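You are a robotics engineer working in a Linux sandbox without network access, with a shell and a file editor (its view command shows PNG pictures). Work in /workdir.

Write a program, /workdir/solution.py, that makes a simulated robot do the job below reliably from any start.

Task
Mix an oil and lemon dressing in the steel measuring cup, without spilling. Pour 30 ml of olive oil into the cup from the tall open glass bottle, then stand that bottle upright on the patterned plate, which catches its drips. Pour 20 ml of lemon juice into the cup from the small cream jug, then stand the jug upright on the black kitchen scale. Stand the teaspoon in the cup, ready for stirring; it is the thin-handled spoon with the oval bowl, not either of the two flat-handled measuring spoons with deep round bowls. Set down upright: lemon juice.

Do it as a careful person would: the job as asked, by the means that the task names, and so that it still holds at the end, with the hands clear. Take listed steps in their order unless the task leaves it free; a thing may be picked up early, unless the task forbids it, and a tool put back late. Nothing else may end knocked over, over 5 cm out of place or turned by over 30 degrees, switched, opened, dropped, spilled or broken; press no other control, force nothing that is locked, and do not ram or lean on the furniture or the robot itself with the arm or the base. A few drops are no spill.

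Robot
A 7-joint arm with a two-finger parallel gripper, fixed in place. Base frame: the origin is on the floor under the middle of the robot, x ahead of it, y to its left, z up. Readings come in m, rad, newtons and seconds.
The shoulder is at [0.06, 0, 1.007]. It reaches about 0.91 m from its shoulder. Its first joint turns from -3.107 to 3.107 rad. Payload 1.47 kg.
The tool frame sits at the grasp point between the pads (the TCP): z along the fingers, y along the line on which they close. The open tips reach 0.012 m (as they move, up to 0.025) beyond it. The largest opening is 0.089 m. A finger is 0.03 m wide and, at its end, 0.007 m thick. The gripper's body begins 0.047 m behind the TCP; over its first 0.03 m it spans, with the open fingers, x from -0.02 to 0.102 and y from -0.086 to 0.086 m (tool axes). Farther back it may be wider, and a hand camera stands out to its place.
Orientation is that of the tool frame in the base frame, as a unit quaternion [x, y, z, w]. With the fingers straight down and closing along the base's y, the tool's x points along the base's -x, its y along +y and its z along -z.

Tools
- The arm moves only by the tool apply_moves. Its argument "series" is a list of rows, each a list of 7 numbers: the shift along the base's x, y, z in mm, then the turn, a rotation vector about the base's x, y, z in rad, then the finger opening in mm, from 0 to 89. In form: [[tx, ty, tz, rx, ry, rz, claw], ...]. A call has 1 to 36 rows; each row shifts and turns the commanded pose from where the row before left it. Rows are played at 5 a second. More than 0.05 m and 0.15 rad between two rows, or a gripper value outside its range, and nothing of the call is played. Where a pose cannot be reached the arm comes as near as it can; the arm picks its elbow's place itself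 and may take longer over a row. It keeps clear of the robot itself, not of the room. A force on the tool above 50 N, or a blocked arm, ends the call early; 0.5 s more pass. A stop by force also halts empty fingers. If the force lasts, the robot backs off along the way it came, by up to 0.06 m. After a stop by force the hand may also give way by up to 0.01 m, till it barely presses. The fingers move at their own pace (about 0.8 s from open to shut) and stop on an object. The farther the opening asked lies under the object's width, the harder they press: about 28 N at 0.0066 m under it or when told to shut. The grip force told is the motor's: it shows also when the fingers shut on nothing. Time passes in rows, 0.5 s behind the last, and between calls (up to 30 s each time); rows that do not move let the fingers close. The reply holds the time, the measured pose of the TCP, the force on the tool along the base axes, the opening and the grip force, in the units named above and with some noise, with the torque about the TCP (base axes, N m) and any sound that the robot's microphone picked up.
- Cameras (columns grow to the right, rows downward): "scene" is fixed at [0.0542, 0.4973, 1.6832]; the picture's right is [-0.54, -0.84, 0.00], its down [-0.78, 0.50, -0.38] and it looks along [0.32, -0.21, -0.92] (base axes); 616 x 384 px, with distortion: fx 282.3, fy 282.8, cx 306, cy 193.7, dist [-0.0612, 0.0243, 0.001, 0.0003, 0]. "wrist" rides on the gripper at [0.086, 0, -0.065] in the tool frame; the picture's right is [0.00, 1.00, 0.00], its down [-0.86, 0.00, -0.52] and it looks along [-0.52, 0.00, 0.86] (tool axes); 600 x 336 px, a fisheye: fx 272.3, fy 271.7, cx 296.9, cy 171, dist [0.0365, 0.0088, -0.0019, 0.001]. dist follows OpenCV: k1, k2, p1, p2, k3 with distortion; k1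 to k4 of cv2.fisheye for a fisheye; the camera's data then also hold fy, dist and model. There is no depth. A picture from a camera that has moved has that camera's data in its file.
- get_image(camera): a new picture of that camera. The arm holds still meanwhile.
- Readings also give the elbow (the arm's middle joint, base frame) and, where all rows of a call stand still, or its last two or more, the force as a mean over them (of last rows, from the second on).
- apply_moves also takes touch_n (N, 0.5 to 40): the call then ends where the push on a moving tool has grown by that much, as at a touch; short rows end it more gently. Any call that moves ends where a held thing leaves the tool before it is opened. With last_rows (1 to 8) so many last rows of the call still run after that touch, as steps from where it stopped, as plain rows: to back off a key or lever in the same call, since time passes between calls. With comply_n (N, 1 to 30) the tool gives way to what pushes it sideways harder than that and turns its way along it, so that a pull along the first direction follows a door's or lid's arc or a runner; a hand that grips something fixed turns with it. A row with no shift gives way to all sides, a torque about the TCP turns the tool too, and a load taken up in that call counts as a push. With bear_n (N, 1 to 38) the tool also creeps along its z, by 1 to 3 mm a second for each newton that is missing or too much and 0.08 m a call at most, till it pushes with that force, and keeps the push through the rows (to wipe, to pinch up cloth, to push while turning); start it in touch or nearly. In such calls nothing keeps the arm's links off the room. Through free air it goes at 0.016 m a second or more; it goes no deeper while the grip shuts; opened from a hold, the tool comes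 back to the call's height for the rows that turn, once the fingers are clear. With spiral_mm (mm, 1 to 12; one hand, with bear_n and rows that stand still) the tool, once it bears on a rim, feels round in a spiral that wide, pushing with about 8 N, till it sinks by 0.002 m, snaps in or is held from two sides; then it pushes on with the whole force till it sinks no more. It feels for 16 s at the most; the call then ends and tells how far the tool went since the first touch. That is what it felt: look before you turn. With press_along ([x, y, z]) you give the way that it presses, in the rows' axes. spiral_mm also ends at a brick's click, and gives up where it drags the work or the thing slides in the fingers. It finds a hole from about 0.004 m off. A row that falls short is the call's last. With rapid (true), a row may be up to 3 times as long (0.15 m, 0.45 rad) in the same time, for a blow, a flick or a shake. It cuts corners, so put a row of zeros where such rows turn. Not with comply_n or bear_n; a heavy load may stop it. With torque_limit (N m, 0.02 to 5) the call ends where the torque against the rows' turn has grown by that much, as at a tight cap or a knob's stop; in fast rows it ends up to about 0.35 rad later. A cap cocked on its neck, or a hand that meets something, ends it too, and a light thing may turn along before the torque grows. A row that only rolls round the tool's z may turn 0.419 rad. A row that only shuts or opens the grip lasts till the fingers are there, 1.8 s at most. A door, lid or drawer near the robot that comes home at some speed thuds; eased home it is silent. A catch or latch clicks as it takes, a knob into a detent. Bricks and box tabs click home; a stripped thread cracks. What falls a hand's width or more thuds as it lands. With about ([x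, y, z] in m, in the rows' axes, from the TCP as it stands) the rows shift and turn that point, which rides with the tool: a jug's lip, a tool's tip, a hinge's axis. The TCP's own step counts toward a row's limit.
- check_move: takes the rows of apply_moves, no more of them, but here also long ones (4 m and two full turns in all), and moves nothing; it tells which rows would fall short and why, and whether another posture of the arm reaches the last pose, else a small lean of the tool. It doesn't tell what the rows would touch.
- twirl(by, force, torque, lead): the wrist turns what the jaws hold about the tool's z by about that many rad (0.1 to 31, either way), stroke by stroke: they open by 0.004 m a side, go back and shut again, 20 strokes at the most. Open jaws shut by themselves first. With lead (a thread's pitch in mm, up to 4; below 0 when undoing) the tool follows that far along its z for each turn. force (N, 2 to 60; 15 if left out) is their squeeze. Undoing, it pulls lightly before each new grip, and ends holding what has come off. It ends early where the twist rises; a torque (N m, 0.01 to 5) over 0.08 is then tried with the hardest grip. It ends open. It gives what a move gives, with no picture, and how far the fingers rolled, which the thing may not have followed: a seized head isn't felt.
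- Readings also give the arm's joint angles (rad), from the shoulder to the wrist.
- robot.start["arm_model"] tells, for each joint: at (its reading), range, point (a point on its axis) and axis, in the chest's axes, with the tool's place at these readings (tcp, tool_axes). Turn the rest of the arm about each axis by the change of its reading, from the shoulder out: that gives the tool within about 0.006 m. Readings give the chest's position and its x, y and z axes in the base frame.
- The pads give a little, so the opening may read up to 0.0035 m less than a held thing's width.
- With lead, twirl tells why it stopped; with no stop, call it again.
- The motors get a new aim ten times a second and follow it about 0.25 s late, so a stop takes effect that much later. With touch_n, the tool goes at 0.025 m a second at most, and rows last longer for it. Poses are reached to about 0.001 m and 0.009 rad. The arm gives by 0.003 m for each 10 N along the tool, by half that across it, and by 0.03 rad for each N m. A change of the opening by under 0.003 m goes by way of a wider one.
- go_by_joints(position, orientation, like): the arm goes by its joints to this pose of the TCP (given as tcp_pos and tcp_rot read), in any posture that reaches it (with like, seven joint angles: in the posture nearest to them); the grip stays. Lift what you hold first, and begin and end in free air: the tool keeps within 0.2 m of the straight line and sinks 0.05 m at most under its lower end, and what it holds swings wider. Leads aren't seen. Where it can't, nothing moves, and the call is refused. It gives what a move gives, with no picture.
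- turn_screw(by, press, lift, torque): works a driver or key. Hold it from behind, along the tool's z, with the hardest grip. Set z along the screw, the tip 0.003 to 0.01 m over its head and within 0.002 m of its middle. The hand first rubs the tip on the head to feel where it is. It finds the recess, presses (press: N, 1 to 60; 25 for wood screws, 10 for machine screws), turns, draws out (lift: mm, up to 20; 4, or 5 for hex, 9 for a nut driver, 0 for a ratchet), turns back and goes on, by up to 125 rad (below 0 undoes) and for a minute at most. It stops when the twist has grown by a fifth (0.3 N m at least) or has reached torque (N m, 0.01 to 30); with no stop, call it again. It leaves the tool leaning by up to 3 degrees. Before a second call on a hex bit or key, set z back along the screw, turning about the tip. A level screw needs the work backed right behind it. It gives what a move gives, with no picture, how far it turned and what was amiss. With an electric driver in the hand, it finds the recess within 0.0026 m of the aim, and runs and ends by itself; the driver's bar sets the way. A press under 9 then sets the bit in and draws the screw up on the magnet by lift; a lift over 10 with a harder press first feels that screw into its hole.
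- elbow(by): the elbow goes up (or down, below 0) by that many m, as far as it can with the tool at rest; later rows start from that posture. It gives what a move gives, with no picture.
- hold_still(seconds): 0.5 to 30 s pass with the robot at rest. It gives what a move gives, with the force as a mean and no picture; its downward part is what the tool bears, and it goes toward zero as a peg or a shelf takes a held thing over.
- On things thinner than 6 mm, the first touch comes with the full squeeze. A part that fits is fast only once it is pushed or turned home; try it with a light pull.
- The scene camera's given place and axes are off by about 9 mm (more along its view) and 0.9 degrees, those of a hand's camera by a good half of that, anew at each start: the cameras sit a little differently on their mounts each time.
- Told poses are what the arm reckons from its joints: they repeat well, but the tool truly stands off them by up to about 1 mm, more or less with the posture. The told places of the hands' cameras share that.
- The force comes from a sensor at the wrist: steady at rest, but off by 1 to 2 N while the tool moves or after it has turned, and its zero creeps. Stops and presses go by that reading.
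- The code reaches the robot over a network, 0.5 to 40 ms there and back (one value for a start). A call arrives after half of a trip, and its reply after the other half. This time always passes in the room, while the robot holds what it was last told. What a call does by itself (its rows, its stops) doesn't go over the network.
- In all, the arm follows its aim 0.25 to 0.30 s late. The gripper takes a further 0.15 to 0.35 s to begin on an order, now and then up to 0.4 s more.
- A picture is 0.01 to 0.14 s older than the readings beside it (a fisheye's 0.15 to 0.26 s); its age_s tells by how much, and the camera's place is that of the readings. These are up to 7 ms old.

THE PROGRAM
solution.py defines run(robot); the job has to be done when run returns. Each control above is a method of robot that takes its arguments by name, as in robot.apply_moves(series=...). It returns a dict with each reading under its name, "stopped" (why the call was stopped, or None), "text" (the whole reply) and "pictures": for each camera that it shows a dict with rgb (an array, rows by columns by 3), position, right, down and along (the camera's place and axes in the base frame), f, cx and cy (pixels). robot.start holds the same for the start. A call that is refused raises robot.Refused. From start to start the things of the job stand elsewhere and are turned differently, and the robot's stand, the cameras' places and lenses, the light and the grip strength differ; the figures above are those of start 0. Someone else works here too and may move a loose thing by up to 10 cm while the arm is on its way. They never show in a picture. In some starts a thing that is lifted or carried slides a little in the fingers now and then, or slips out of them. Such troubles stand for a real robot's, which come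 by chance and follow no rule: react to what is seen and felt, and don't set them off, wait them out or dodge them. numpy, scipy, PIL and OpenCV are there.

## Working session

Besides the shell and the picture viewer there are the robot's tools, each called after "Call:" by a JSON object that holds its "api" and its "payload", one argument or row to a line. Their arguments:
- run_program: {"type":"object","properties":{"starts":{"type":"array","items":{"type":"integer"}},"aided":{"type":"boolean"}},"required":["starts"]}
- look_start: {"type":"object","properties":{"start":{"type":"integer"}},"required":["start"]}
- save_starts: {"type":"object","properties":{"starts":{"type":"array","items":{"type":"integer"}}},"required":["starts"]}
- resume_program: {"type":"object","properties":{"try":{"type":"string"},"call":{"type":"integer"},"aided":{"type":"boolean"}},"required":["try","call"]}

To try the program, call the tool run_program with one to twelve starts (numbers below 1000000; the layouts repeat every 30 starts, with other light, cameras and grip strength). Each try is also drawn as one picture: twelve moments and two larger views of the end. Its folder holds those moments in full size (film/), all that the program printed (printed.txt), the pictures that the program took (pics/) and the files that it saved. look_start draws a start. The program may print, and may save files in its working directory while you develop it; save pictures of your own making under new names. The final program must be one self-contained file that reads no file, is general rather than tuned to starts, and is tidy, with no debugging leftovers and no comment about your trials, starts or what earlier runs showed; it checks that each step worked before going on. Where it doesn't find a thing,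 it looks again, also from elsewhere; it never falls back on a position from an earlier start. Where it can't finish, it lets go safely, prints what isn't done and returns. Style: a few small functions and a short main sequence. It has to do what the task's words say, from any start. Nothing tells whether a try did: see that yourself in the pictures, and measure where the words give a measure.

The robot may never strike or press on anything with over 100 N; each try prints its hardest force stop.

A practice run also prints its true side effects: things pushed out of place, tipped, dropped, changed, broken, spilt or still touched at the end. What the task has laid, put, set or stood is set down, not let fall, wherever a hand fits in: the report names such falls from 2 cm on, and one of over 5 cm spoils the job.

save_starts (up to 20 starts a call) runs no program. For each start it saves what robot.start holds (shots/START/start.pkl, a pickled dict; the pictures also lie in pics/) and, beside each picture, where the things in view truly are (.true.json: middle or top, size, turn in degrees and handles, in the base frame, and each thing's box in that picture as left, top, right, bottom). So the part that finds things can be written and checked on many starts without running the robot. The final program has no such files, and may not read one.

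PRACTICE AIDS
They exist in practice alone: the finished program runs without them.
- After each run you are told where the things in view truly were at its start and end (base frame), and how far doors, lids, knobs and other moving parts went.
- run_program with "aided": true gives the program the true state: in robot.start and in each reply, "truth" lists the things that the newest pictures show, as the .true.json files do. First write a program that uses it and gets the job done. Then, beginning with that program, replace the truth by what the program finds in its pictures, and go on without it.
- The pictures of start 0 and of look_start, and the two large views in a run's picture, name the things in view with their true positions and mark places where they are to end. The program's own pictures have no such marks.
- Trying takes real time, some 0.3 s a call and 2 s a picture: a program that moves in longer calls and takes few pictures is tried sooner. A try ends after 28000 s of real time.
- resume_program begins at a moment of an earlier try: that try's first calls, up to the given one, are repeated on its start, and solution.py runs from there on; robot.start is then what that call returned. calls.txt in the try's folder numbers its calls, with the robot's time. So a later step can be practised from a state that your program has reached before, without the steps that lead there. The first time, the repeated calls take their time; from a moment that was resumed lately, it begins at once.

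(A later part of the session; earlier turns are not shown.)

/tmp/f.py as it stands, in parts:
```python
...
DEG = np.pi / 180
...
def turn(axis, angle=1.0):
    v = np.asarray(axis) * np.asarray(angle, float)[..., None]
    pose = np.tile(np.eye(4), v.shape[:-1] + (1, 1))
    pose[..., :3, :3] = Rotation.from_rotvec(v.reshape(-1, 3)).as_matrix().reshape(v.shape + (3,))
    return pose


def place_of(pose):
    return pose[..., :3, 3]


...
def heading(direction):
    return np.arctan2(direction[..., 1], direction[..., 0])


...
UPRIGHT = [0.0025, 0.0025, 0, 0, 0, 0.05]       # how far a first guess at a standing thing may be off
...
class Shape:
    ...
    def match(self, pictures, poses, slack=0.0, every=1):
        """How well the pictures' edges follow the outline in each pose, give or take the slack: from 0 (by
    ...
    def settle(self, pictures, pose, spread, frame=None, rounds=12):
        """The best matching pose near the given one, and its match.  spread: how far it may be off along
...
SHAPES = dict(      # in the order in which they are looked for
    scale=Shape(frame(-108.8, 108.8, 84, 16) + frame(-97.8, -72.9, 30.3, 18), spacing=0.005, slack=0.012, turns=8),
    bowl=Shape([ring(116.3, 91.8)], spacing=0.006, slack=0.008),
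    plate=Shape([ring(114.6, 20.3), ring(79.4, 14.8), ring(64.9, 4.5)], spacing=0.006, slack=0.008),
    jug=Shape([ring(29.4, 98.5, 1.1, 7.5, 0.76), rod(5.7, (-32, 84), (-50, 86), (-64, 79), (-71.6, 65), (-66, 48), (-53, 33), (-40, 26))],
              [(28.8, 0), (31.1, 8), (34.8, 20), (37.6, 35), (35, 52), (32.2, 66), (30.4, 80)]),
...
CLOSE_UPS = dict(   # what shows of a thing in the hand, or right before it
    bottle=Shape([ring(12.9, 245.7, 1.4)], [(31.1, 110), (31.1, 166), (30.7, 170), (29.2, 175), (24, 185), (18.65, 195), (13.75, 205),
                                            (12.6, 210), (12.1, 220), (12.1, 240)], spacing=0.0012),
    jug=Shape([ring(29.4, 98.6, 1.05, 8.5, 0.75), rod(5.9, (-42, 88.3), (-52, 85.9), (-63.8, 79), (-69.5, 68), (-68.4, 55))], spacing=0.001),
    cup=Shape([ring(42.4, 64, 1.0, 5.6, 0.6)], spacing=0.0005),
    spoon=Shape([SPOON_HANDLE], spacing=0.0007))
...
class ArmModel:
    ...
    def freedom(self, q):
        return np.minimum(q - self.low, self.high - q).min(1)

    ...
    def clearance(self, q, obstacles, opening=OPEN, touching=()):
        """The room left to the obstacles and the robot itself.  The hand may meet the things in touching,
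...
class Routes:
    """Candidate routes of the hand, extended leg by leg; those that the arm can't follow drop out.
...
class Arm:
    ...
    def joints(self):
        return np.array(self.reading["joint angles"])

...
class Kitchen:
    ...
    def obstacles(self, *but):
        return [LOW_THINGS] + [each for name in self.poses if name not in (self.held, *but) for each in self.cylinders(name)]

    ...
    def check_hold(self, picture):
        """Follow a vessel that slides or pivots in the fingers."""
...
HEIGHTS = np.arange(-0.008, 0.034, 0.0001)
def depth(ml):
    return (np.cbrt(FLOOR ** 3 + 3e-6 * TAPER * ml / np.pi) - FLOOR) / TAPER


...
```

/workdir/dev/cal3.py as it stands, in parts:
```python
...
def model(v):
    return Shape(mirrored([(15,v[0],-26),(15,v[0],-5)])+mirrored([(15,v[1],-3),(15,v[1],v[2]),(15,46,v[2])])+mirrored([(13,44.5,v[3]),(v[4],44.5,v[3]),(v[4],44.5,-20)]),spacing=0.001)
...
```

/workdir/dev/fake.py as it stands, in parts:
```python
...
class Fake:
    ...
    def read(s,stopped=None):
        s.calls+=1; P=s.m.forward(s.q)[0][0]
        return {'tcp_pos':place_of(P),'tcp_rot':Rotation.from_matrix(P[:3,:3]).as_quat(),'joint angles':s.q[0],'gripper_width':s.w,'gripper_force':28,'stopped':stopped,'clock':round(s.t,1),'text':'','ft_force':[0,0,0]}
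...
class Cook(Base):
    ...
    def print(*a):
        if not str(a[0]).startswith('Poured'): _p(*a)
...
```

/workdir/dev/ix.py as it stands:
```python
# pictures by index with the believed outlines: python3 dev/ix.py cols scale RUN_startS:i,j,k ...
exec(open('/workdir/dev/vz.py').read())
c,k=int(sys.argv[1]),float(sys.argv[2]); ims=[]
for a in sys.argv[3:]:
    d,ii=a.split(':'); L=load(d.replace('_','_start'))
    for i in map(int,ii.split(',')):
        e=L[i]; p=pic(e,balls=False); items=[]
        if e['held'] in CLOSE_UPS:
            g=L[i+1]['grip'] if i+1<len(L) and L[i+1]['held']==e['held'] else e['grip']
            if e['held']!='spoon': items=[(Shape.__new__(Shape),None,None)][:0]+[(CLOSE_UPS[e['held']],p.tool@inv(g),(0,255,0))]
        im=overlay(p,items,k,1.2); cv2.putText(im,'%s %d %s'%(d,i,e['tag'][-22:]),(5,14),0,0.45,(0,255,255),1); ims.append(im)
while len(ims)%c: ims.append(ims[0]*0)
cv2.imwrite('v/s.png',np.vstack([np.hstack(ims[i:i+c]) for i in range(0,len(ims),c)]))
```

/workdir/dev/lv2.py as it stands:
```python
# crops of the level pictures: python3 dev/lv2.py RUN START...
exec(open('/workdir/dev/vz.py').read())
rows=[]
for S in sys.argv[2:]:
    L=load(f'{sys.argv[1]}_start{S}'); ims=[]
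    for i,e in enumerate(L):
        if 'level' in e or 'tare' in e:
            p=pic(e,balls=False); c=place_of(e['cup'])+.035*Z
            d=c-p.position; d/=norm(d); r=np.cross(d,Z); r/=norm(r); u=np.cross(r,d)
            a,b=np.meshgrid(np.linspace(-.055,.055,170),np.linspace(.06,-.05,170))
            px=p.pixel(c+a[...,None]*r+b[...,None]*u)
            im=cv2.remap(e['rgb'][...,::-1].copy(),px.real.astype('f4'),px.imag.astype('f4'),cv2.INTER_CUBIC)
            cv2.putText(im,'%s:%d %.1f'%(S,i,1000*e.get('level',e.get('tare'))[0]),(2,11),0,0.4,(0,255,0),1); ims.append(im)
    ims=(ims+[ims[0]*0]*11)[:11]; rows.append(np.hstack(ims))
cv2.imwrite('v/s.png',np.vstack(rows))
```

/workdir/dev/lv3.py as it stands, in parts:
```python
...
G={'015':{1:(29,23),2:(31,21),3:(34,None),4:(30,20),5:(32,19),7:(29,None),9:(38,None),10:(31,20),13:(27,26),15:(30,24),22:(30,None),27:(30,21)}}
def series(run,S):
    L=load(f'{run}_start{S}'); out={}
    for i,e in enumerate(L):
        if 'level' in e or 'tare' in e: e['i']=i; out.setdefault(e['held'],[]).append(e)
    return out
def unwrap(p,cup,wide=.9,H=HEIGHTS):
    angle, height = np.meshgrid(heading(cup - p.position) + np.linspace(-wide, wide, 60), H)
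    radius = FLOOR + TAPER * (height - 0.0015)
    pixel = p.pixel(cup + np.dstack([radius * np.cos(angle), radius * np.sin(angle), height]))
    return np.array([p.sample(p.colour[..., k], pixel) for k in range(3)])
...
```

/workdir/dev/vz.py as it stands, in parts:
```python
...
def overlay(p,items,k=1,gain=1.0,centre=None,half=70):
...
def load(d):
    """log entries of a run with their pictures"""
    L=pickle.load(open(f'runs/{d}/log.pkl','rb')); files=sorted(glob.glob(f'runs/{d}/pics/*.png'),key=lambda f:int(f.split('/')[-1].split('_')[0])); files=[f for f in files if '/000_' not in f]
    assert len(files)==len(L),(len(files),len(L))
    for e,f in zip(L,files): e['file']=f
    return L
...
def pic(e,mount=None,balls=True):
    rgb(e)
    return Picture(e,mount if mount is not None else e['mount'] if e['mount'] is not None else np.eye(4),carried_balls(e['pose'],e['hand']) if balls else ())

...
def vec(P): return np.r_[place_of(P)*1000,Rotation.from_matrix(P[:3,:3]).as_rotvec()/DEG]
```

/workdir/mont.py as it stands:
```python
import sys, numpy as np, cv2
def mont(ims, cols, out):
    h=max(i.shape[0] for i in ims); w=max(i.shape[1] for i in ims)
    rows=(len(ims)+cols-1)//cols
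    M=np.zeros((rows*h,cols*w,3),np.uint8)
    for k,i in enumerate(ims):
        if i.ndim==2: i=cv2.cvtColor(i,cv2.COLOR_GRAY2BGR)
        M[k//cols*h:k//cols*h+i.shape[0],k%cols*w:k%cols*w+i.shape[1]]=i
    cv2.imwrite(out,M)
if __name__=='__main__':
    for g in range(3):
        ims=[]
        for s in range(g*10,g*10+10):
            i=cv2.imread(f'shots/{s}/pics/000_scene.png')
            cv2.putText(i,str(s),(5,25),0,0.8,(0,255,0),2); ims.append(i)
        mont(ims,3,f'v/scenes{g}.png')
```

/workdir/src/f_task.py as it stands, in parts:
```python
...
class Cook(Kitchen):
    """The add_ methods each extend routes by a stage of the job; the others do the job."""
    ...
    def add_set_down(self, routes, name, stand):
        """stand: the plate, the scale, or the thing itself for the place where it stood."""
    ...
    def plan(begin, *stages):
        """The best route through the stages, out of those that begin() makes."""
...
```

View /workdir/v/s.png

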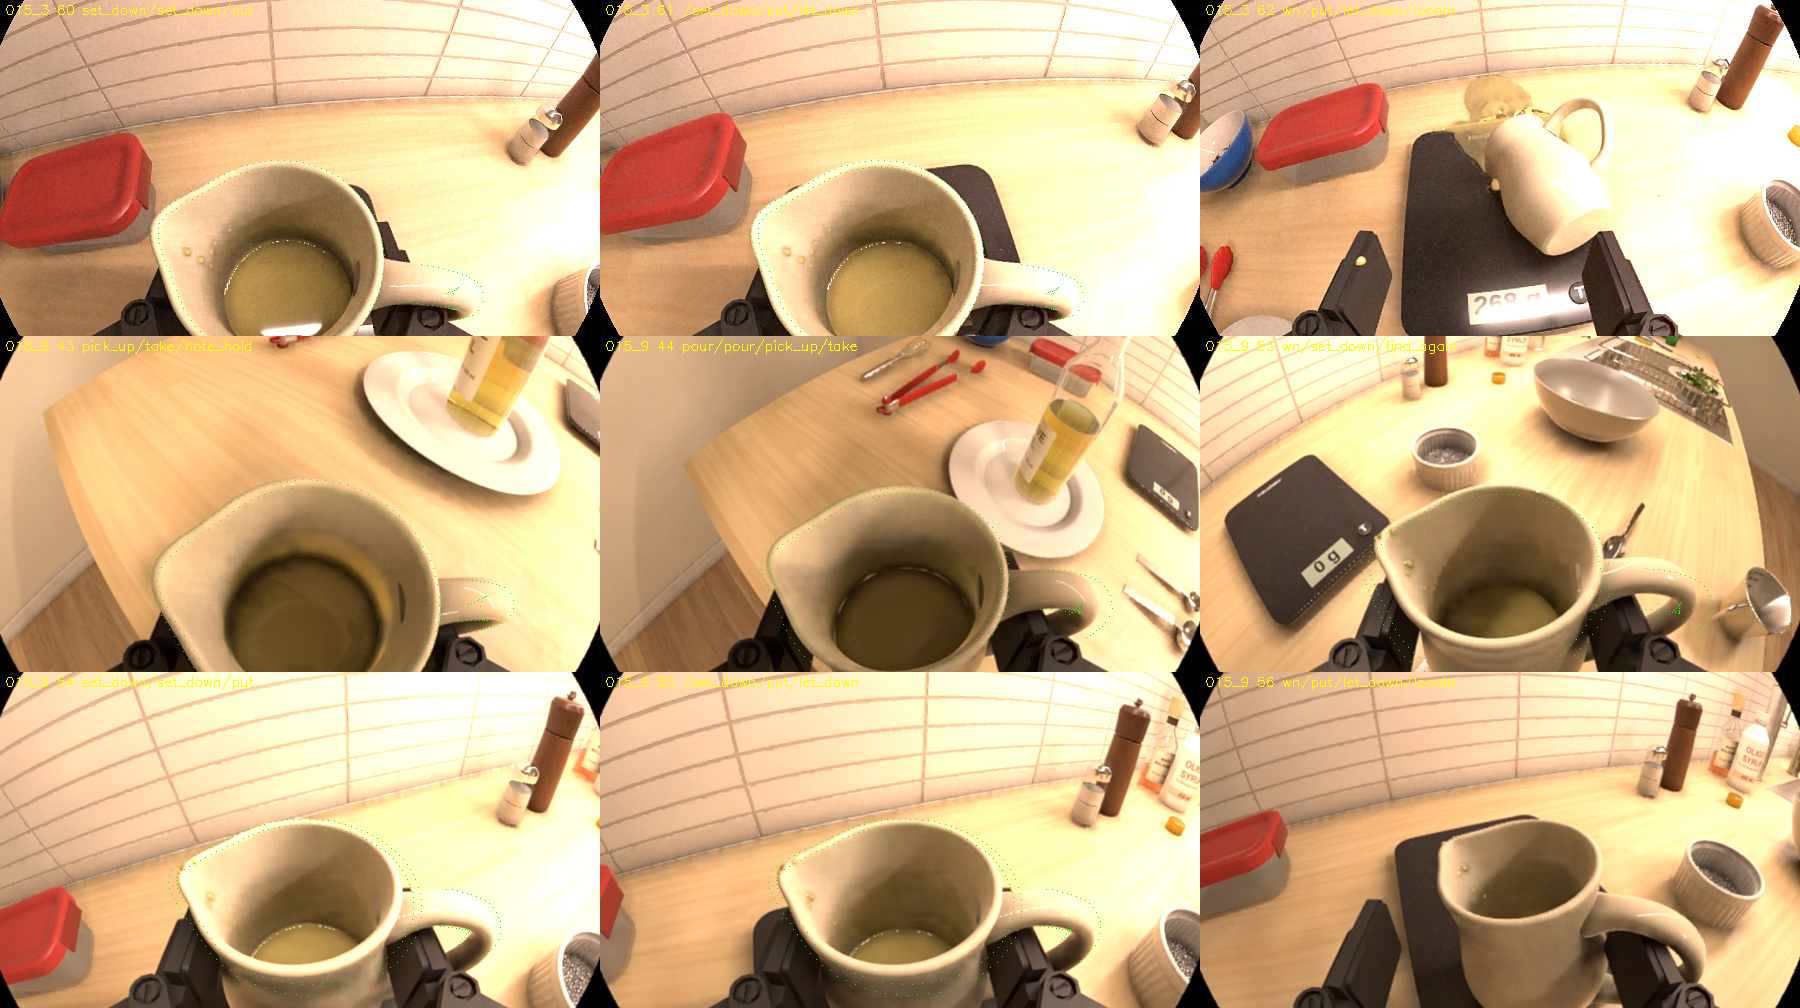

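```bash
cd /workdir
python3 dev/ix.py 3 1 015_27:26,27,28,29,35,37 015_22:14,16,88
```

```text
(no output)
```

View /workdir/v/s.png

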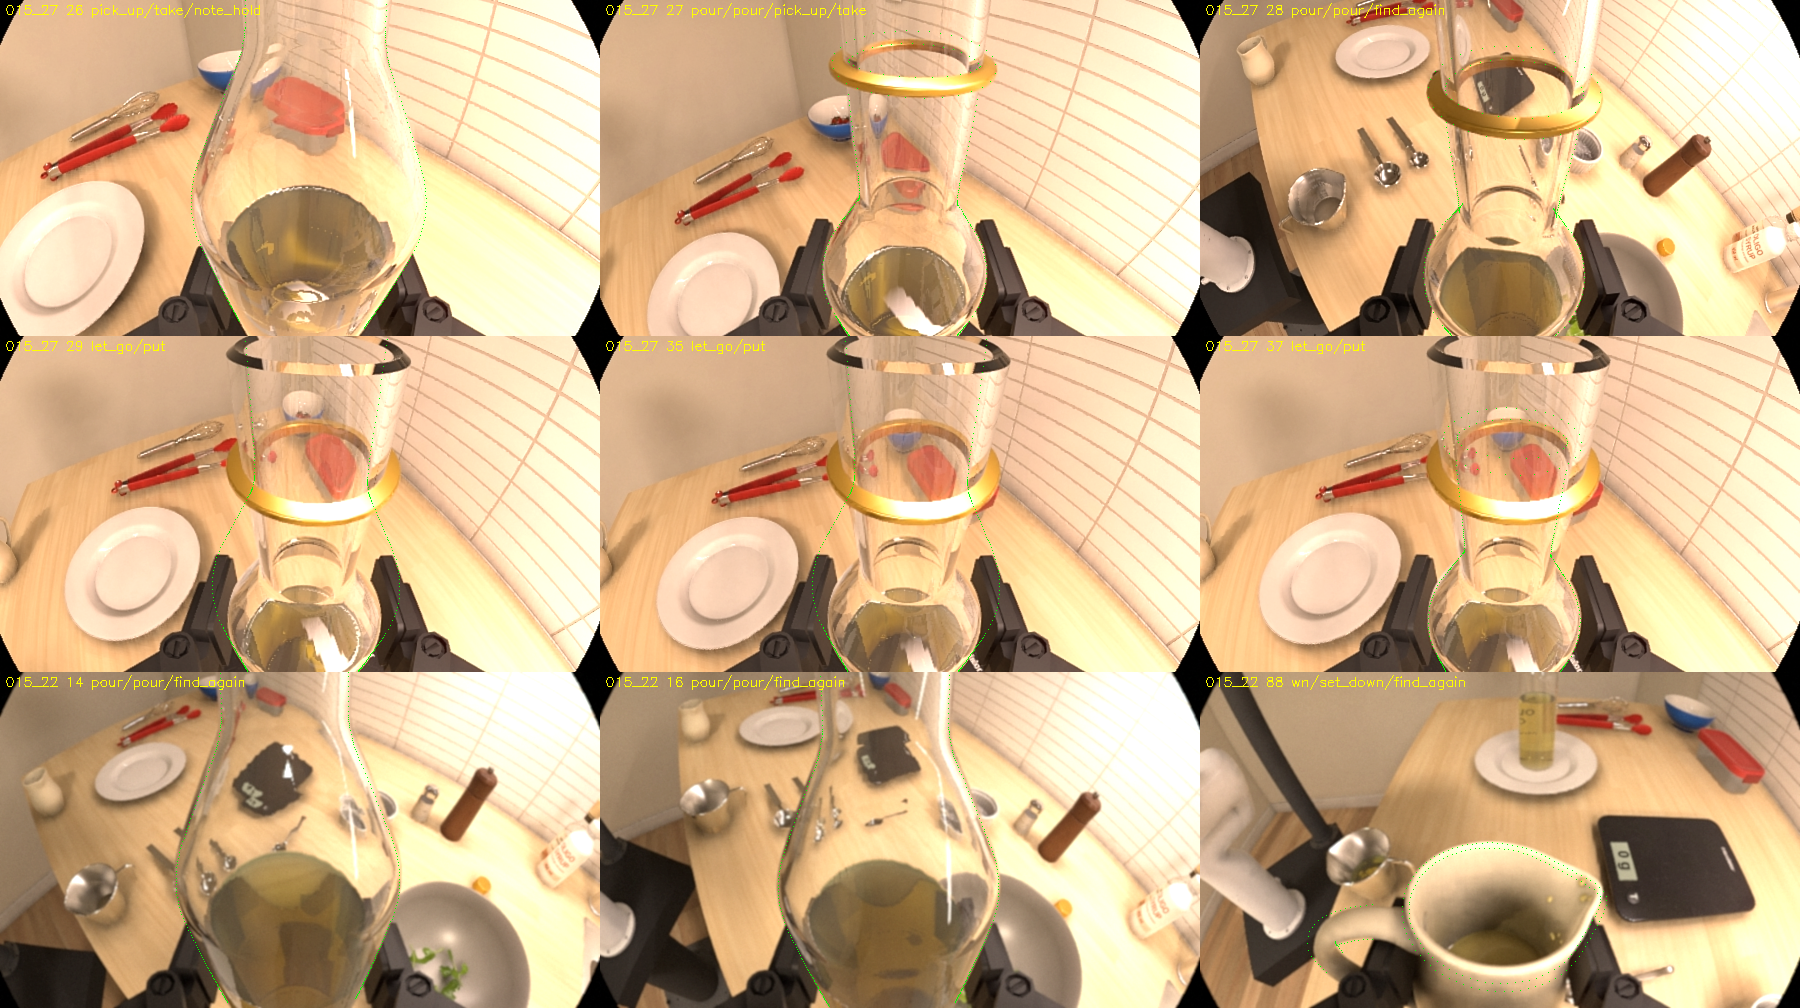

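```bash
cd /workdir && cat > /tmp/a.py <<'E'
exec(open('/workdir/dev/vz.py').read())
L=load('015_start22'); ims=[]
for i in (14,16,18):
    e=L[i]; p=pic(e); T=e['true']['cup']; F=L[i+1]['poses']['cup']; sh=SHAPES['cup']
    t,m=sh.settle([p],T,UPRIGHT); print(i,m,vec(inv(T)@t),sh.match([p],F[None]),vec(F))
    p.data['rgb']=(p.data['rgb']*(0.5+0.5*p.shown[...,None])).astype('u1')
    ims.append(overlay(p,[(sh,t,(0,255,0)),(sh,F,(0,0,255))],1))
cv2.imwrite('v/s.png',np.hstack(ims))
# all single-picture cup finds with a held thing
for S in (1,2,3,4,5,7,9,10,13,15,22,27):
    L=load(f'015_start{S}'); o=[]
    for i,e in enumerate(L):
        if e['tag'].endswith('find_again') and ('pour/pour/f' in e['tag'] or 'spoon' in e['tag']):
            p=pic(e); T=e['true']['cup']; t,m=SHAPES['cup'].settle([p],T,UPRIGHT); r=place_of(T)-p.position
            o.append('%d:%.2f d%.2f a%.0f e%.0f'%(i,m,norm(r),np.arccos(r@p.axes[:,2]/norm(r))/DEG,np.arcsin(-r[2]/norm(r))/DEG))
    print(S,*o,sep=' | ')
E
python3 /tmp/a.py
```

```text
14 0.4768436118445397 [1.2034 1.0724 0.     0.     0.     3.0127] [0.5893] [301.1286 107.6525 900.       0.       0.     124.948 ]
16 0.36549978426738033 [-0.1439  3.8696  0.      0.      0.     -5.6904] [0.453] [284.6364 -11.0111 900.       0.       0.      42.3003]
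18 0.0 [-0.  0.  0.  0.  0. -0.] [0.3226] [221.9509  33.5653 900.      -0.      -0.     -98.646 ]
1 | 25:0.34 d0.50 a46 e45 | 56:0.51 d0.30 a14 e61 | 74:0.62 d0.25 a32 e52
2 | 25:0.49 d0.42 a43 e50 | 54:0.41 d0.32 a11 e55 | 72:0.58 d0.25 a33 e50
3 | 14:0.60 d0.42 a37 e52 | 51:0.52 d0.34 a14 e56
4 | 14:0.37 d0.45 a34 e47 | 52:0.52 d0.31 a14 e60 | 85:0.62 d0.25 a29 e63
5 | 14:0.46 d0.47 a39 e50 | 50:0.58 d0.32 a38 e55 | 68:0.54 d0.26 a37 e47
7 | 14:0.42 d0.39 a36 e54
9 | 14:0.53 d0.42 a44 e52 | 45:0.58 d0.41 a45 e48
10 | 25:0.56 d0.44 a38 e52 | 63:0.57 d0.31 a9 e67 | 81:0.75 d0.26 a22 e67
13 | 25:0.54 d0.44 a38 e51 | 58:0.49 d0.34 a35 e54 | 78:0.58 d0.24 a38 e56
15 | 25:0.45 d0.47 a45 e47 | 54:0.53 d0.33 a40 e57 | 75:0.60 d0.25 a34 e64
22 | 14:0.48 d0.48 a41 e51 | 16:0.37 d0.54 a38 e42 | 18:0.00 d0.37 a22 e74 | 20:0.11 d0.42 a43 e68 | 21:0.38 d0.44 a43 e64 | 22:0.29 d0.44 a43 e64 | 40:0.56 d0.53 a39 e54 | 78:0.43 d0.32 a24 e59
27 | 28:0.55 d0.46 a36 e59 | 54:0.49 d0.44 a38 e57 | 94:0.58 d0.34 a20 e65 | 112:0.71 d0.25 a31 e69
```

View /workdir/v/s.png

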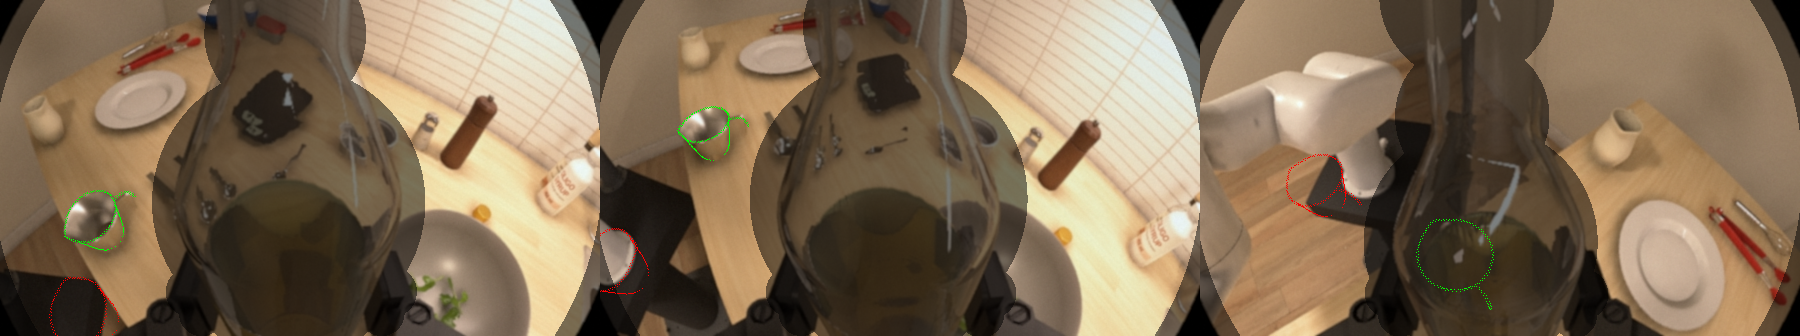

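```bash
cd /workdir && grep -E "^ ?(6[7-9]|7[01]) " runs/015_start4/notes.txt; sed -n 9,18p runs/015_start27/notes.txt; cat > /tmp/a.py <<'E'
exec(open('/workdir/dev/vz.py').read())
ims=[]
for d,name,ii in (('015_start4','spoon',(69,70,71)),('015_start27','bottle',(10,11,13))):
  L=load(d)
  for i in ii:
    e=L[i]; p=pic(e); T=e['true'][name]; F=L[i+1]['poses'][name]; sh=SHAPES[name]
    t,m=sh.settle([p],T,UPRIGHT); print(i,e['tag'][-20:],m,vec(inv(T)@t),sh.match([p],F[None]),vec(inv(T)@F),'tool',vec(inv(T)@p.tool)[:3],vec(e['mount']))
    ims.append(overlay(p,[(sh,T,(0,255,0)),(sh,F,(0,0,255))],1))
cv2.imwrite('v/s.png',np.vstack([np.hstack(ims[:3]),np.hstack(ims[3:])]))
E
python3 /tmp/a.py
```

```text
 67   450 find ick_up/take/line_up/locate spoon 0.70  err 2mm 1d
 67   457 TRUTH moved spoon [-95. -22.  -3.]
 68   457 find ick_up/take/line_up/locate spoon 0.58  err 5mm 2d
 69   461 find ick_up/take/line_up/locate spoon 0.54  err 3mm 2d
 70   466 find ick_up/take/line_up/locate spoon 0.48  err 2mm 4d
 71   473 find ick_up/take/line_up/locate spoon 0.53  err 2mm -0d
 71   479 stop stand_spoon/pick_up/take/glide stopped in row 9: the force on the tool  [-0.4  0.2  0.8]
 71   481 TROUBLE stand_spoon/pick_up/take the fingers did not close on the spoon
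 71   496 TRUTH moved spoon [-23.   7.   0.]
  9    58 find r/set_down/pick_up/confirm bottle 0.64  err 2mm
 10    73 find ick_up/take/line_up/locate bottle 0.48  err 15mm
 11    77 find ick_up/take/line_up/locate bottle 0.50  err 12mm
 12    83 find ick_up/take/line_up/locate bottle 0.48  err 1mm
 13    86 find ick_up/take/line_up/locate bottle 0.49  err 8mm
 14    92 find ick_up/take/line_up/locate bottle 0.48  err 5mm
 17   107 hold bottle 0.70 firm dz -1 [-1.2 -0.   0. ] w 62.5
 17   107 find pour/set_down/find_again scale 0.87  err 2mm
 18   121 stop ur/set_down/put/let_down/glide stopped in row 18: the force on the tool [-0.1 -0.1 -4.5]
 20   127 find t_down/put/let_down/locate bottle 0.66  err 4mm
69 /take/line_up/locate 0.5701899758620654 [-1.6057  1.2842  0.      0.      0.      1.8289] [0.5411] [-0.7429  2.7961  3.      0.      0.      2.4383] tool [-78.863   45.3702 138.8399] [ 2.2268 -0.605  11.0904 -0.3405  0.2219  0.1303]
70 /take/line_up/locate 0.5205011933220037 [-2.5238  1.443   0.      0.      0.      4.6187] [0.4829] [-1.6164  0.8485  3.      0.      0.      4.4951] tool [-41.7225 -36.7234 139.0464] [ 2.2268 -0.605  11.0904 -0.3405  0.2219  0.1303]
71 /take/line_up/locate 0.497090487072933 [-2.8625  0.2657  0.      0.      0.     -0.1658] [0.5323] [-1.9658  0.2058  3.      0.      0.     -0.1259] tool [-72.5015  -5.0172  59.6218] [ 2.2268 -0.605  11.0904 -0.3405  0.2219  0.1303]
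10 /take/line_up/locate 0.4162826502013309 [-0.9996 -0.745   0.      0.      0.     -1.3419] [0.4861] [  14.5704   -3.011    -0.       -0.       -0.     -100.1469] tool [-110.606    18.1141  127.4275] [-2.8118 -3.9618 -2.6661 -0.3985 -0.1628 -0.4014]
11 /take/line_up/locate 0.4957048320915198 [ 6.058  -1.0855  0.      0.      0.     -0.7113] [0.4937] [  11.1982   -2.7851   -0.       -0.       -0.     -100.1469] tool [-94.2685  16.175  127.3057] [-2.8118 -3.9618 -2.6661 -0.3985 -0.1628 -0.4014]
13 /take/line_up/locate 0.48514397968276807 [11.0758 -2.3134  0.      0.      0.      1.9085] [0.4859] [   7.8081   -0.9942   -0.       -0.       -0.     -100.1469] tool [-97.5881  16.4879 127.4899] [-2.8118 -3.9618 -2.6661 -0.3985 -0.1628 -0.4014]
```

View /workdir/v/s.png

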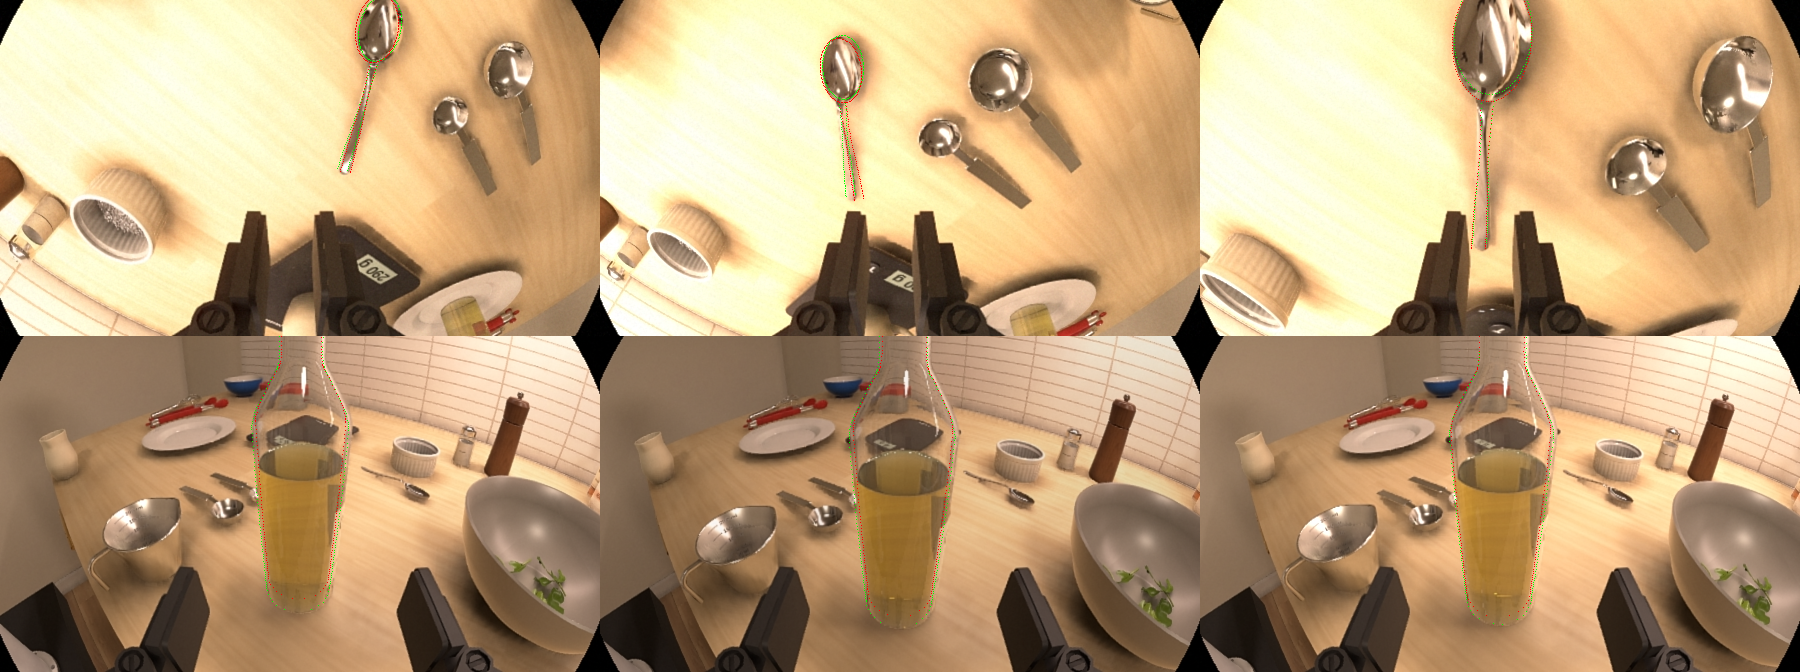

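```bash
cd /workdir && cat > dev/st.py <<'E'
# a Cook in the state of a log entry
exec(open('/workdir/dev/vz.py').read())
for f in ('d_arm','e_kitchen','e_liquid','f_task'): exec(open(f'src/{f}.py').read())
class R0: pass
def cook_at(S,L,i,nxt=True):
    r=R0(); r.start=pickle.load(open(f'shots/{int(S)%30}/start.pkl','rb')); c=Cook(r); e=L[i]; n=L[i+1] if nxt and i+1<len(L) else e
    c.arm.reading=e['read']; c.arm.pose=e['pose']; c.poses=dict(n['poses']); c.held=e['held']; c.grip=n['grip'] if n['held']==e['held'] else e['grip']; c.first_grip=e['first_grip']; c.mount=e['mount']; return c
LEGS=[]; fo=Routes.follow
def follow(s,name,*a,**k):
    n=len(s)
    try: fo(s,name,*a,**k)
    finally: LEGS.append((name,n,len(s)))
Routes.follow=follow
E
cat > /tmp/a.py <<'E'
exec(open('/workdir/dev/st.py').read())
L=load('015_start22'); c=cook_at(22,L,88); print(len(L),c.arm.joints(),vec(c.arm.pose),vec(c.grip),vec(c.first_grip))
print(c.arm.model.clearance(c.arm.joints()[None],c.obstacles(),0.07),c.arm.model.freedom(c.arm.joints()[None]))
print({k:vec(v)[[0,1,2,5]] for k,v in c.poses.items()})
for k in range(2):
    try: c.plan(c.routes,lambda r:c.add_set_down(r,'jug','scale')); print('ok')
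    except Trouble: print('fail')
    print(LEGS); LEGS.clear()
    p=pic(L[88],balls=False); c.check_hold(p); print(vec(c.grip))
E
python3 /tmp/a.py
```

```text
89 [ 0.45   0.829 -0.648  0.977  1.384  2.389 -2.073] [ 515.0532  274.8475 1084.1929  -41.2482 -102.4215  -24.0291] [ -0.1838  -1.6692  65.5965 -77.1386 -73.7986 -75.7854] [  0.452   -1.049   57.9077 -87.7968 -80.4738 -61.701 ]
[0.0844] [0.447]
{'scale': array([557.1144, 558.2006, 900.    ,  45.007 ]), 'bowl': array([756.7904,  94.5178, 900.    , 170.6301]), 'plate': array([253.6659, 591.1653, 900.    , -81.307 ]), 'jug': array([ 35.7128, 497.6605, 900.    ,  78.7315]), 'cup': array([ 284.9392,  242.7827,  900.    , -136.6761]), 'salt': array([754.3837, 418.6019, 900.    , 166.1608]), 'bottle': array([ 256.361 ,  589.7294,  905.    , -136.5122]), 'spoon': array([257.6145, 828.8076, 900.    ,  42.7921])}
ok
[('to_rest', 1500, 429), ('leave', 429, 347)]
[ -0.7341  -2.0949  64.8574 -74.9323 -69.1644 -78.7176]
fail
[('to_rest', 1500, 383), ('leave', 383, 0), ('to_rest', 1500, 338), ('leave', 338, 0), ('to_rest', 1500, 352), ('leave', 352, 0)]
[ -0.7341  -2.0949  64.8574 -74.9323 -69.1644 -78.7176]
```

```bash
cd /workdir && cat > dev/lv4.py <<'E'
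import sys; sys.argv=sys.argv[:1]; __name__='x'
exec(open('/workdir/dev/lv3.py').read())
for S in G['015']:
    s=series('015',S)
    for n,es in s.items():
        o=[]; c0=es[0]['cup']
        for e in es:
            p=pic(e); seen,m=CLOSE_UPS['cup'].settle([p],c0,[.001,.001,0,0,0,.02],rounds=16)
            d=place_of(c0)-p.position; a=heading(d); v=(place_of(seen)-place_of(c0))@turn(Z,a)[:3,:3]*1000
            t=vec(inv(pic(es[0]).told)@p.told)
            o.append('%.1f(%.1f,%.1f)'%(v[0],t[1],t[3]))
        T=place_of(es[0]['true']['cup']); v=(place_of(c0)-T)@turn(Z,a)[:3,:3]*1000
        print(S,n,'m%.2f d%.0f e%.0f err %.1f |'%(m,norm(d)*1000,np.arcsin(-d[2]/norm(d))/DEG,v[0]),*o)
E
python3 dev/lv4.py
```

```text
1 bottle m0.64 d213 e56 err 1.0 | -0.1(0.0,0.0) -0.5(0.8,0.0) 0.1(0.8,0.2) -0.3(0.6,0.1) -0.2(0.8,0.2)
1 jug m0.66 d206 e61 err 0.1 | -0.0(0.0,0.0) -0.4(0.4,0.2) -0.3(0.1,0.2) -0.4(0.0,0.1)
2 bottle m0.67 d204 e54 err -0.8 | -0.1(-0.0,0.0) 0.1(0.6,-0.1) -0.2(-0.1,-0.1) -0.0(0.9,0.2)
2 jug m0.58 d188 e59 err 0.6 | 0.0(0.0,-0.0) 0.2(0.9,0.3) -0.0(0.7,0.1) -0.0(0.7,0.2)
3 bottle m0.62 d229 e54 err -1.3 | -0.1(-0.0,-0.0) 1.0(0.5,0.1) 0.9(0.1,0.1) 1.7(0.7,0.3) 1.7(-0.3,-0.1) 1.5(-0.1,0.1) 1.3(0.7,0.3) 1.4(1.0,0.2)
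3 jug m0.60 d199 e59 err -0.5 | 0.0(-0.0,0.0) 0.2(0.3,0.0) 0.1(0.9,0.3) -0.2(0.2,-0.0)
4 bottle m0.61 d224 e56 err -0.5 | 0.1(0.0,-0.0) -0.0(0.7,-0.1) -0.1(0.3,-0.0) -0.1(-0.1,0.0) 0.3(0.2,0.1)
4 jug m0.69 d205 e60 err -0.6 | -0.1(-0.0,-0.0) 0.2(-0.8,-0.3) 0.4(-1.0,-0.2) 0.1(-0.6,-0.1)
5 bottle m0.72 d208 e63 err 0.3 | 0.0(0.0,-0.0) 0.2(0.6,0.1) 0.3(0.7,0.1) 0.3(0.0,0.2)
5 jug m0.70 d218 e56 err 0.3 | -0.1(-0.0,-0.0) -0.4(0.0,-0.1) -0.3(0.2,-0.1) -0.3(-0.1,-0.3)
7 bottle m0.65 d217 e55 err 0.2 | 0.2(0.0,0.0) 0.5(0.0,0.2) 0.7(-0.3,0.1) 0.3(-0.6,0.0) 0.2(-1.2,-0.0)
9 bottle m0.68 d199 e56 err -0.5 | 0.8(0.0,-0.0) 0.7(0.6,0.1) 1.1(-0.1,-0.2) 1.0(0.7,-0.1) 1.3(0.9,0.1)
9 jug m0.67 d219 e53 err 1.1 | -0.1(0.0,0.0) -0.5(0.9,0.2) -0.2(0.4,0.4) -0.2(0.2,0.3)
10 bottle m0.63 d218 e60 err 0.4 | 0.0(-0.0,-0.0) -0.3(0.2,-0.2) -0.2(0.4,-0.2) -0.1(0.2,0.0) -0.0(-0.2,-0.0)
10 jug m0.70 d216 e65 err -0.4 | -0.1(-0.0,-0.0) 0.3(-0.4,0.2) -0.1(0.5,0.3) 0.2(0.4,0.2)
13 bottle m0.60 d220 e57 err 0.4 | -0.0(-0.0,-0.0) 0.1(-0.3,-0.1) 0.4(-0.2,-0.1) 0.1(0.1,-0.0) 0.3(-0.1,-0.1) -0.2(-0.3,-0.2)
13 jug m0.63 d217 e62 err -0.5 | 0.1(0.0,0.0) 0.2(-0.3,-0.1) 0.2(0.0,-0.1) 0.6(-0.2,-0.2) 0.4(0.4,-0.1)
15 bottle m0.60 d221 e55 err -0.6 | 0.0(0.0,0.0) -0.2(-0.2,0.1) -0.0(-0.9,-0.0) 0.2(-0.0,0.3)
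15 jug m0.53 d184 e62 err 0.1 | 0.0(0.0,-0.0) -0.2(-0.1,-0.1) 0.1(-0.2,-0.1) 0.0(0.0,0.0)
22 bottle m0.79 d228 e61 err 0.9 | -0.0(0.0,-0.0) -0.2(0.3,0.1) -0.3(0.8,0.2) -0.2(0.5,0.2) 0.0(0.0,0.1)
22 jug m0.68 d212 e59 err 0.1 | -0.1(-0.0,-0.0) -0.4(-0.8,-0.3) -0.3(-1.0,-0.2) -0.1(-1.0,-0.3) -0.2(-1.1,-0.2)
27 bottle m0.70 d228 e59 err 0.1 | -0.1(0.0,0.0) -0.3(0.7,0.1) -0.0(0.9,0.2) -0.2(0.4,0.0) 0.1(0.1,0.2) -0.2(-0.2,-0.0)
27 jug m0.72 d199 e60 err 0.1 | -0.1(0.0,0.0) 0.1(-0.4,-0.1) 0.2(-0.8,-0.2) -0.0(-0.1,0.1)
```

```bash
cd /workdir && cat > dev/lv5.py <<'E'
import sys; sys.argv=sys.argv[:1]; __name__='x'
exec(open('/workdir/dev/lv3.py').read())
D=[]
for S in G['015']:
    for n,es in series('015',S).items():
        c0=es[0]['cup']
        for k,e in enumerate(es):
            p=pic(e); fits=[CLOSE_UPS['cup'].settle([p],c0,[.002,.002,0,0,0,.03],rounds=16) for _ in range(4)]
            seen,m=max(fits,key=lambda f:f[1]); a=heading(place_of(c0)-p.position)
            sc=[((place_of(f[0])-place_of(seen))@turn(Z,a)[:3,:3]*1000)[0] for f in fits]
            oil,ju=G['015'][S]; V=None
            if n=='bottle' and k==len(es)-1 or n=='jug' and k==0: V=oil/.915
            if n=='jug' and k==len(es)-1 and ju: V=oil/.915+ju/1.03
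            if n=='bottle' and k==0: V=0
            D.append(dict(S=S,n=n,k=k,i=e['i'],V=V,seen=seen,m=m,sc=sc,u=unwrap(p,place_of(seen)),old=e.get('level',e.get('tare')),pour=e.get('pour'),e={x:y for x,y in e.items() if x not in('truth','read')}))
pickle.dump(D,open('dev/lev015.pkl','wb'))
print(np.percentile([np.ptp(d['sc']) for d in D],[50,75,90,100]))
E
time python3 dev/lv5.py
cat > dev/lv6.py <<'E'
import sys; sys.argv=sys.argv[:1]; __name__='x'
exec(open('/workdir/dev/lv3.py').read())
D=pickle.load(open('dev/lev015.pkl','rb')); gf=ndimage.gaussian_filter1d
def chroma(u):
    f=gf(u[0]-u[1],6,axis=0,order=1).mean(1); f[HEIGHTS<.003]=0; return HEIGHTS[f.argmax()]
def lum(u,s=4):
    g=gf(2*u[1]-u[0]-u[2],10,axis=0); green=np.median(np.roll(g,20,0)-np.roll(g,-20,0),1); green[:20]=green[-20:]=0
    step=np.median(gf(u.mean(0),s,axis=0,order=1),1); sc=np.maximum(step,0)*np.maximum(green,0)**2; i=sc.argmax()
    j=max(0,i-10)+step[max(0,i-10):i+11].argmax()
    return HEIGHTS[j],green[j],step[j]
if 1:
  last=None
  for d in D:
    if (d['S'],d['n'])!=last: print('\n',d['S'],d['n'],end=' '); last=(d['S'],d['n'])
    h,g,s=lum(d['u']); print('%.1f/%.1f(%.2f)'%(h*1000,chroma(d['u'])*1000,g),end=' ')
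  print()
  for name,sel in (('oil',lambda d:d['n']=='bottle'),('tare',lambda d:d['n']=='jug' and d['k']==0),('mix',lambda d:d['n']=='jug' and d['k'])):
    for f in (chroma,lambda u:lum(u)[0]):
        r=np.array([f(d['u'])-depth(d['V']) for d in D if d['V'] and sel(d)])*1000; print(name,'%.2f %.2f'%(r.mean(),r.std(ddof=1)),r.round(1))
E
python3 dev/lv6.py
```

```text
[0.0847 0.1756 0.3159 1.4773]

 1 bottle 3.4/17.9(0.05) 3.2/12.3(0.06) 10.7/12.0(0.08) 15.5/15.0(0.08) 15.5/15.8(0.09) 
 1 jug 15.9/15.9(0.11) 15.9/15.8(0.11) 18.1/18.0(0.20) 22.5/23.1(0.19) 
 2 bottle 3.3/21.7(0.03) 4.3/5.6(0.05) 11.0/10.9(0.10) 16.2/16.6(0.11) 
 2 jug 15.5/15.6(0.11) 15.5/15.5(0.20) 20.5/20.5(0.17) 21.9/21.9(0.18) 
 3 bottle 5.4/20.9(0.03) 3.2/11.8(0.04) 9.1/9.8(0.06) 12.0/13.0(0.05) 15.2/16.0(0.05) 15.2/16.4(0.05) 16.0/16.1(0.06) 17.4/18.0(0.05) 
 3 jug 18.0/17.8(0.13) 17.3/18.3(0.22) 21.9/22.8(0.20) 22.4/22.9(0.23) 
 4 bottle 3.4/22.8(0.05) 5.6/6.1(0.06) 11.2/11.6(0.08) 13.3/13.8(0.09) 15.6/15.8(0.09) 
 4 jug 15.5/15.7(0.09) 15.7/15.9(0.17) 20.2/20.2(0.15) 21.7/22.3(0.15) 
 5 bottle 3.8/12.7(0.01) 5.3/6.0(0.06) 12.2/12.6(0.08) 16.6/16.8(0.08) 
 5 jug 15.9/16.3(0.07) 15.3/17.0(0.15) 20.6/21.6(0.16) 21.7/22.1(0.15) 
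 7 bottle 3.0/7.2(0.05) 2.7/12.2(0.03) 9.0/8.4(0.10) 12.4/13.0(0.10) 15.3/15.9(0.09) 
 9 bottle 4.8/11.0(0.02) 4.1/-8.0(0.03) 9.9/10.4(0.08) 13.5/13.8(0.09) 18.6/19.0(0.09) 
 9 jug 18.5/19.6(0.09) 18.9/19.5(0.10) 21.4/20.5(0.17) 24.6/25.4(0.20) 
 10 bottle 2.9/12.9(0.03) 2.7/12.5(0.04) 10.8/11.1(0.05) 15.8/16.0(0.06) 15.9/16.4(0.06) 
 10 jug 16.1/16.6(0.07) 16.1/16.8(0.14) 21.0/21.5(0.13) 22.1/22.8(0.12) 
 13 bottle 2.8/12.8(0.06) 2.8/19.1(0.05) 10.1/11.7(0.09) 13.4/14.3(0.10) 14.3/15.0(0.09) 14.7/15.8(0.09) 
 13 jug 14.1/14.8(0.10) 14.4/13.4(0.19) 19.0/21.0(0.20) 18.6/17.8(0.19) 21.7/23.7(0.20) 
 15 bottle 3.1/10.3(0.01) 2.7/15.7(0.02) 11.3/11.8(0.11) 15.9/16.0(0.10) 
 15 jug 16.5/16.6(0.11) 15.6/14.9(0.17) 19.5/20.4(0.20) 23.4/24.3(0.21) 
 22 bottle 2.2/19.1(0.04) 2.3/33.1(0.04) 12.3/12.3(0.09) 15.5/15.1(0.09) 15.5/15.1(0.10) 
 22 jug 15.0/15.5(0.08) 15.0/15.3(0.08) 14.9/15.6(0.17) 19.9/20.2(0.15) 21.8/21.7(0.16) 
 27 bottle 3.2/12.5(0.04) 5.9/6.6(0.08) 10.3/11.9(0.08) 14.8/14.3(0.09) 14.8/14.5(0.08) 15.6/16.3(0.09) 
 27 jug 15.3/15.6(0.09) 14.9/14.2(0.18) 19.5/19.8(0.18) 22.1/22.4(0.17) 
oil 2.77 0.45 [2.9 2.9 3.1 2.5 2.7 3.  2.5 2.7 3.7 2.7 1.8 3. ]
oil 2.38 0.17 [2.6 2.5 2.5 2.3 2.5 2.4 2.1 2.2 2.6 2.6 2.2 2.3]
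tare 2.61 0.46 [3.  1.9 2.9 2.4 2.2 3.1 2.9 2.7 3.3 2.2 2.3]
tare 2.27 0.55 [3.  1.8 3.1 2.2 1.8 2.  2.4 2.  3.2 1.7 2. ]
mix 2.15 0.59 [2.4 1.1 2.2 1.6 2.3 2.7 2.9 2. ]
mix 1.47 0.41 [1.8 1.1 1.6 1.2 1.6 0.7 2.  1.7]
real	1m29.183s
user	1m24.808s
sys	0m0.590s
```

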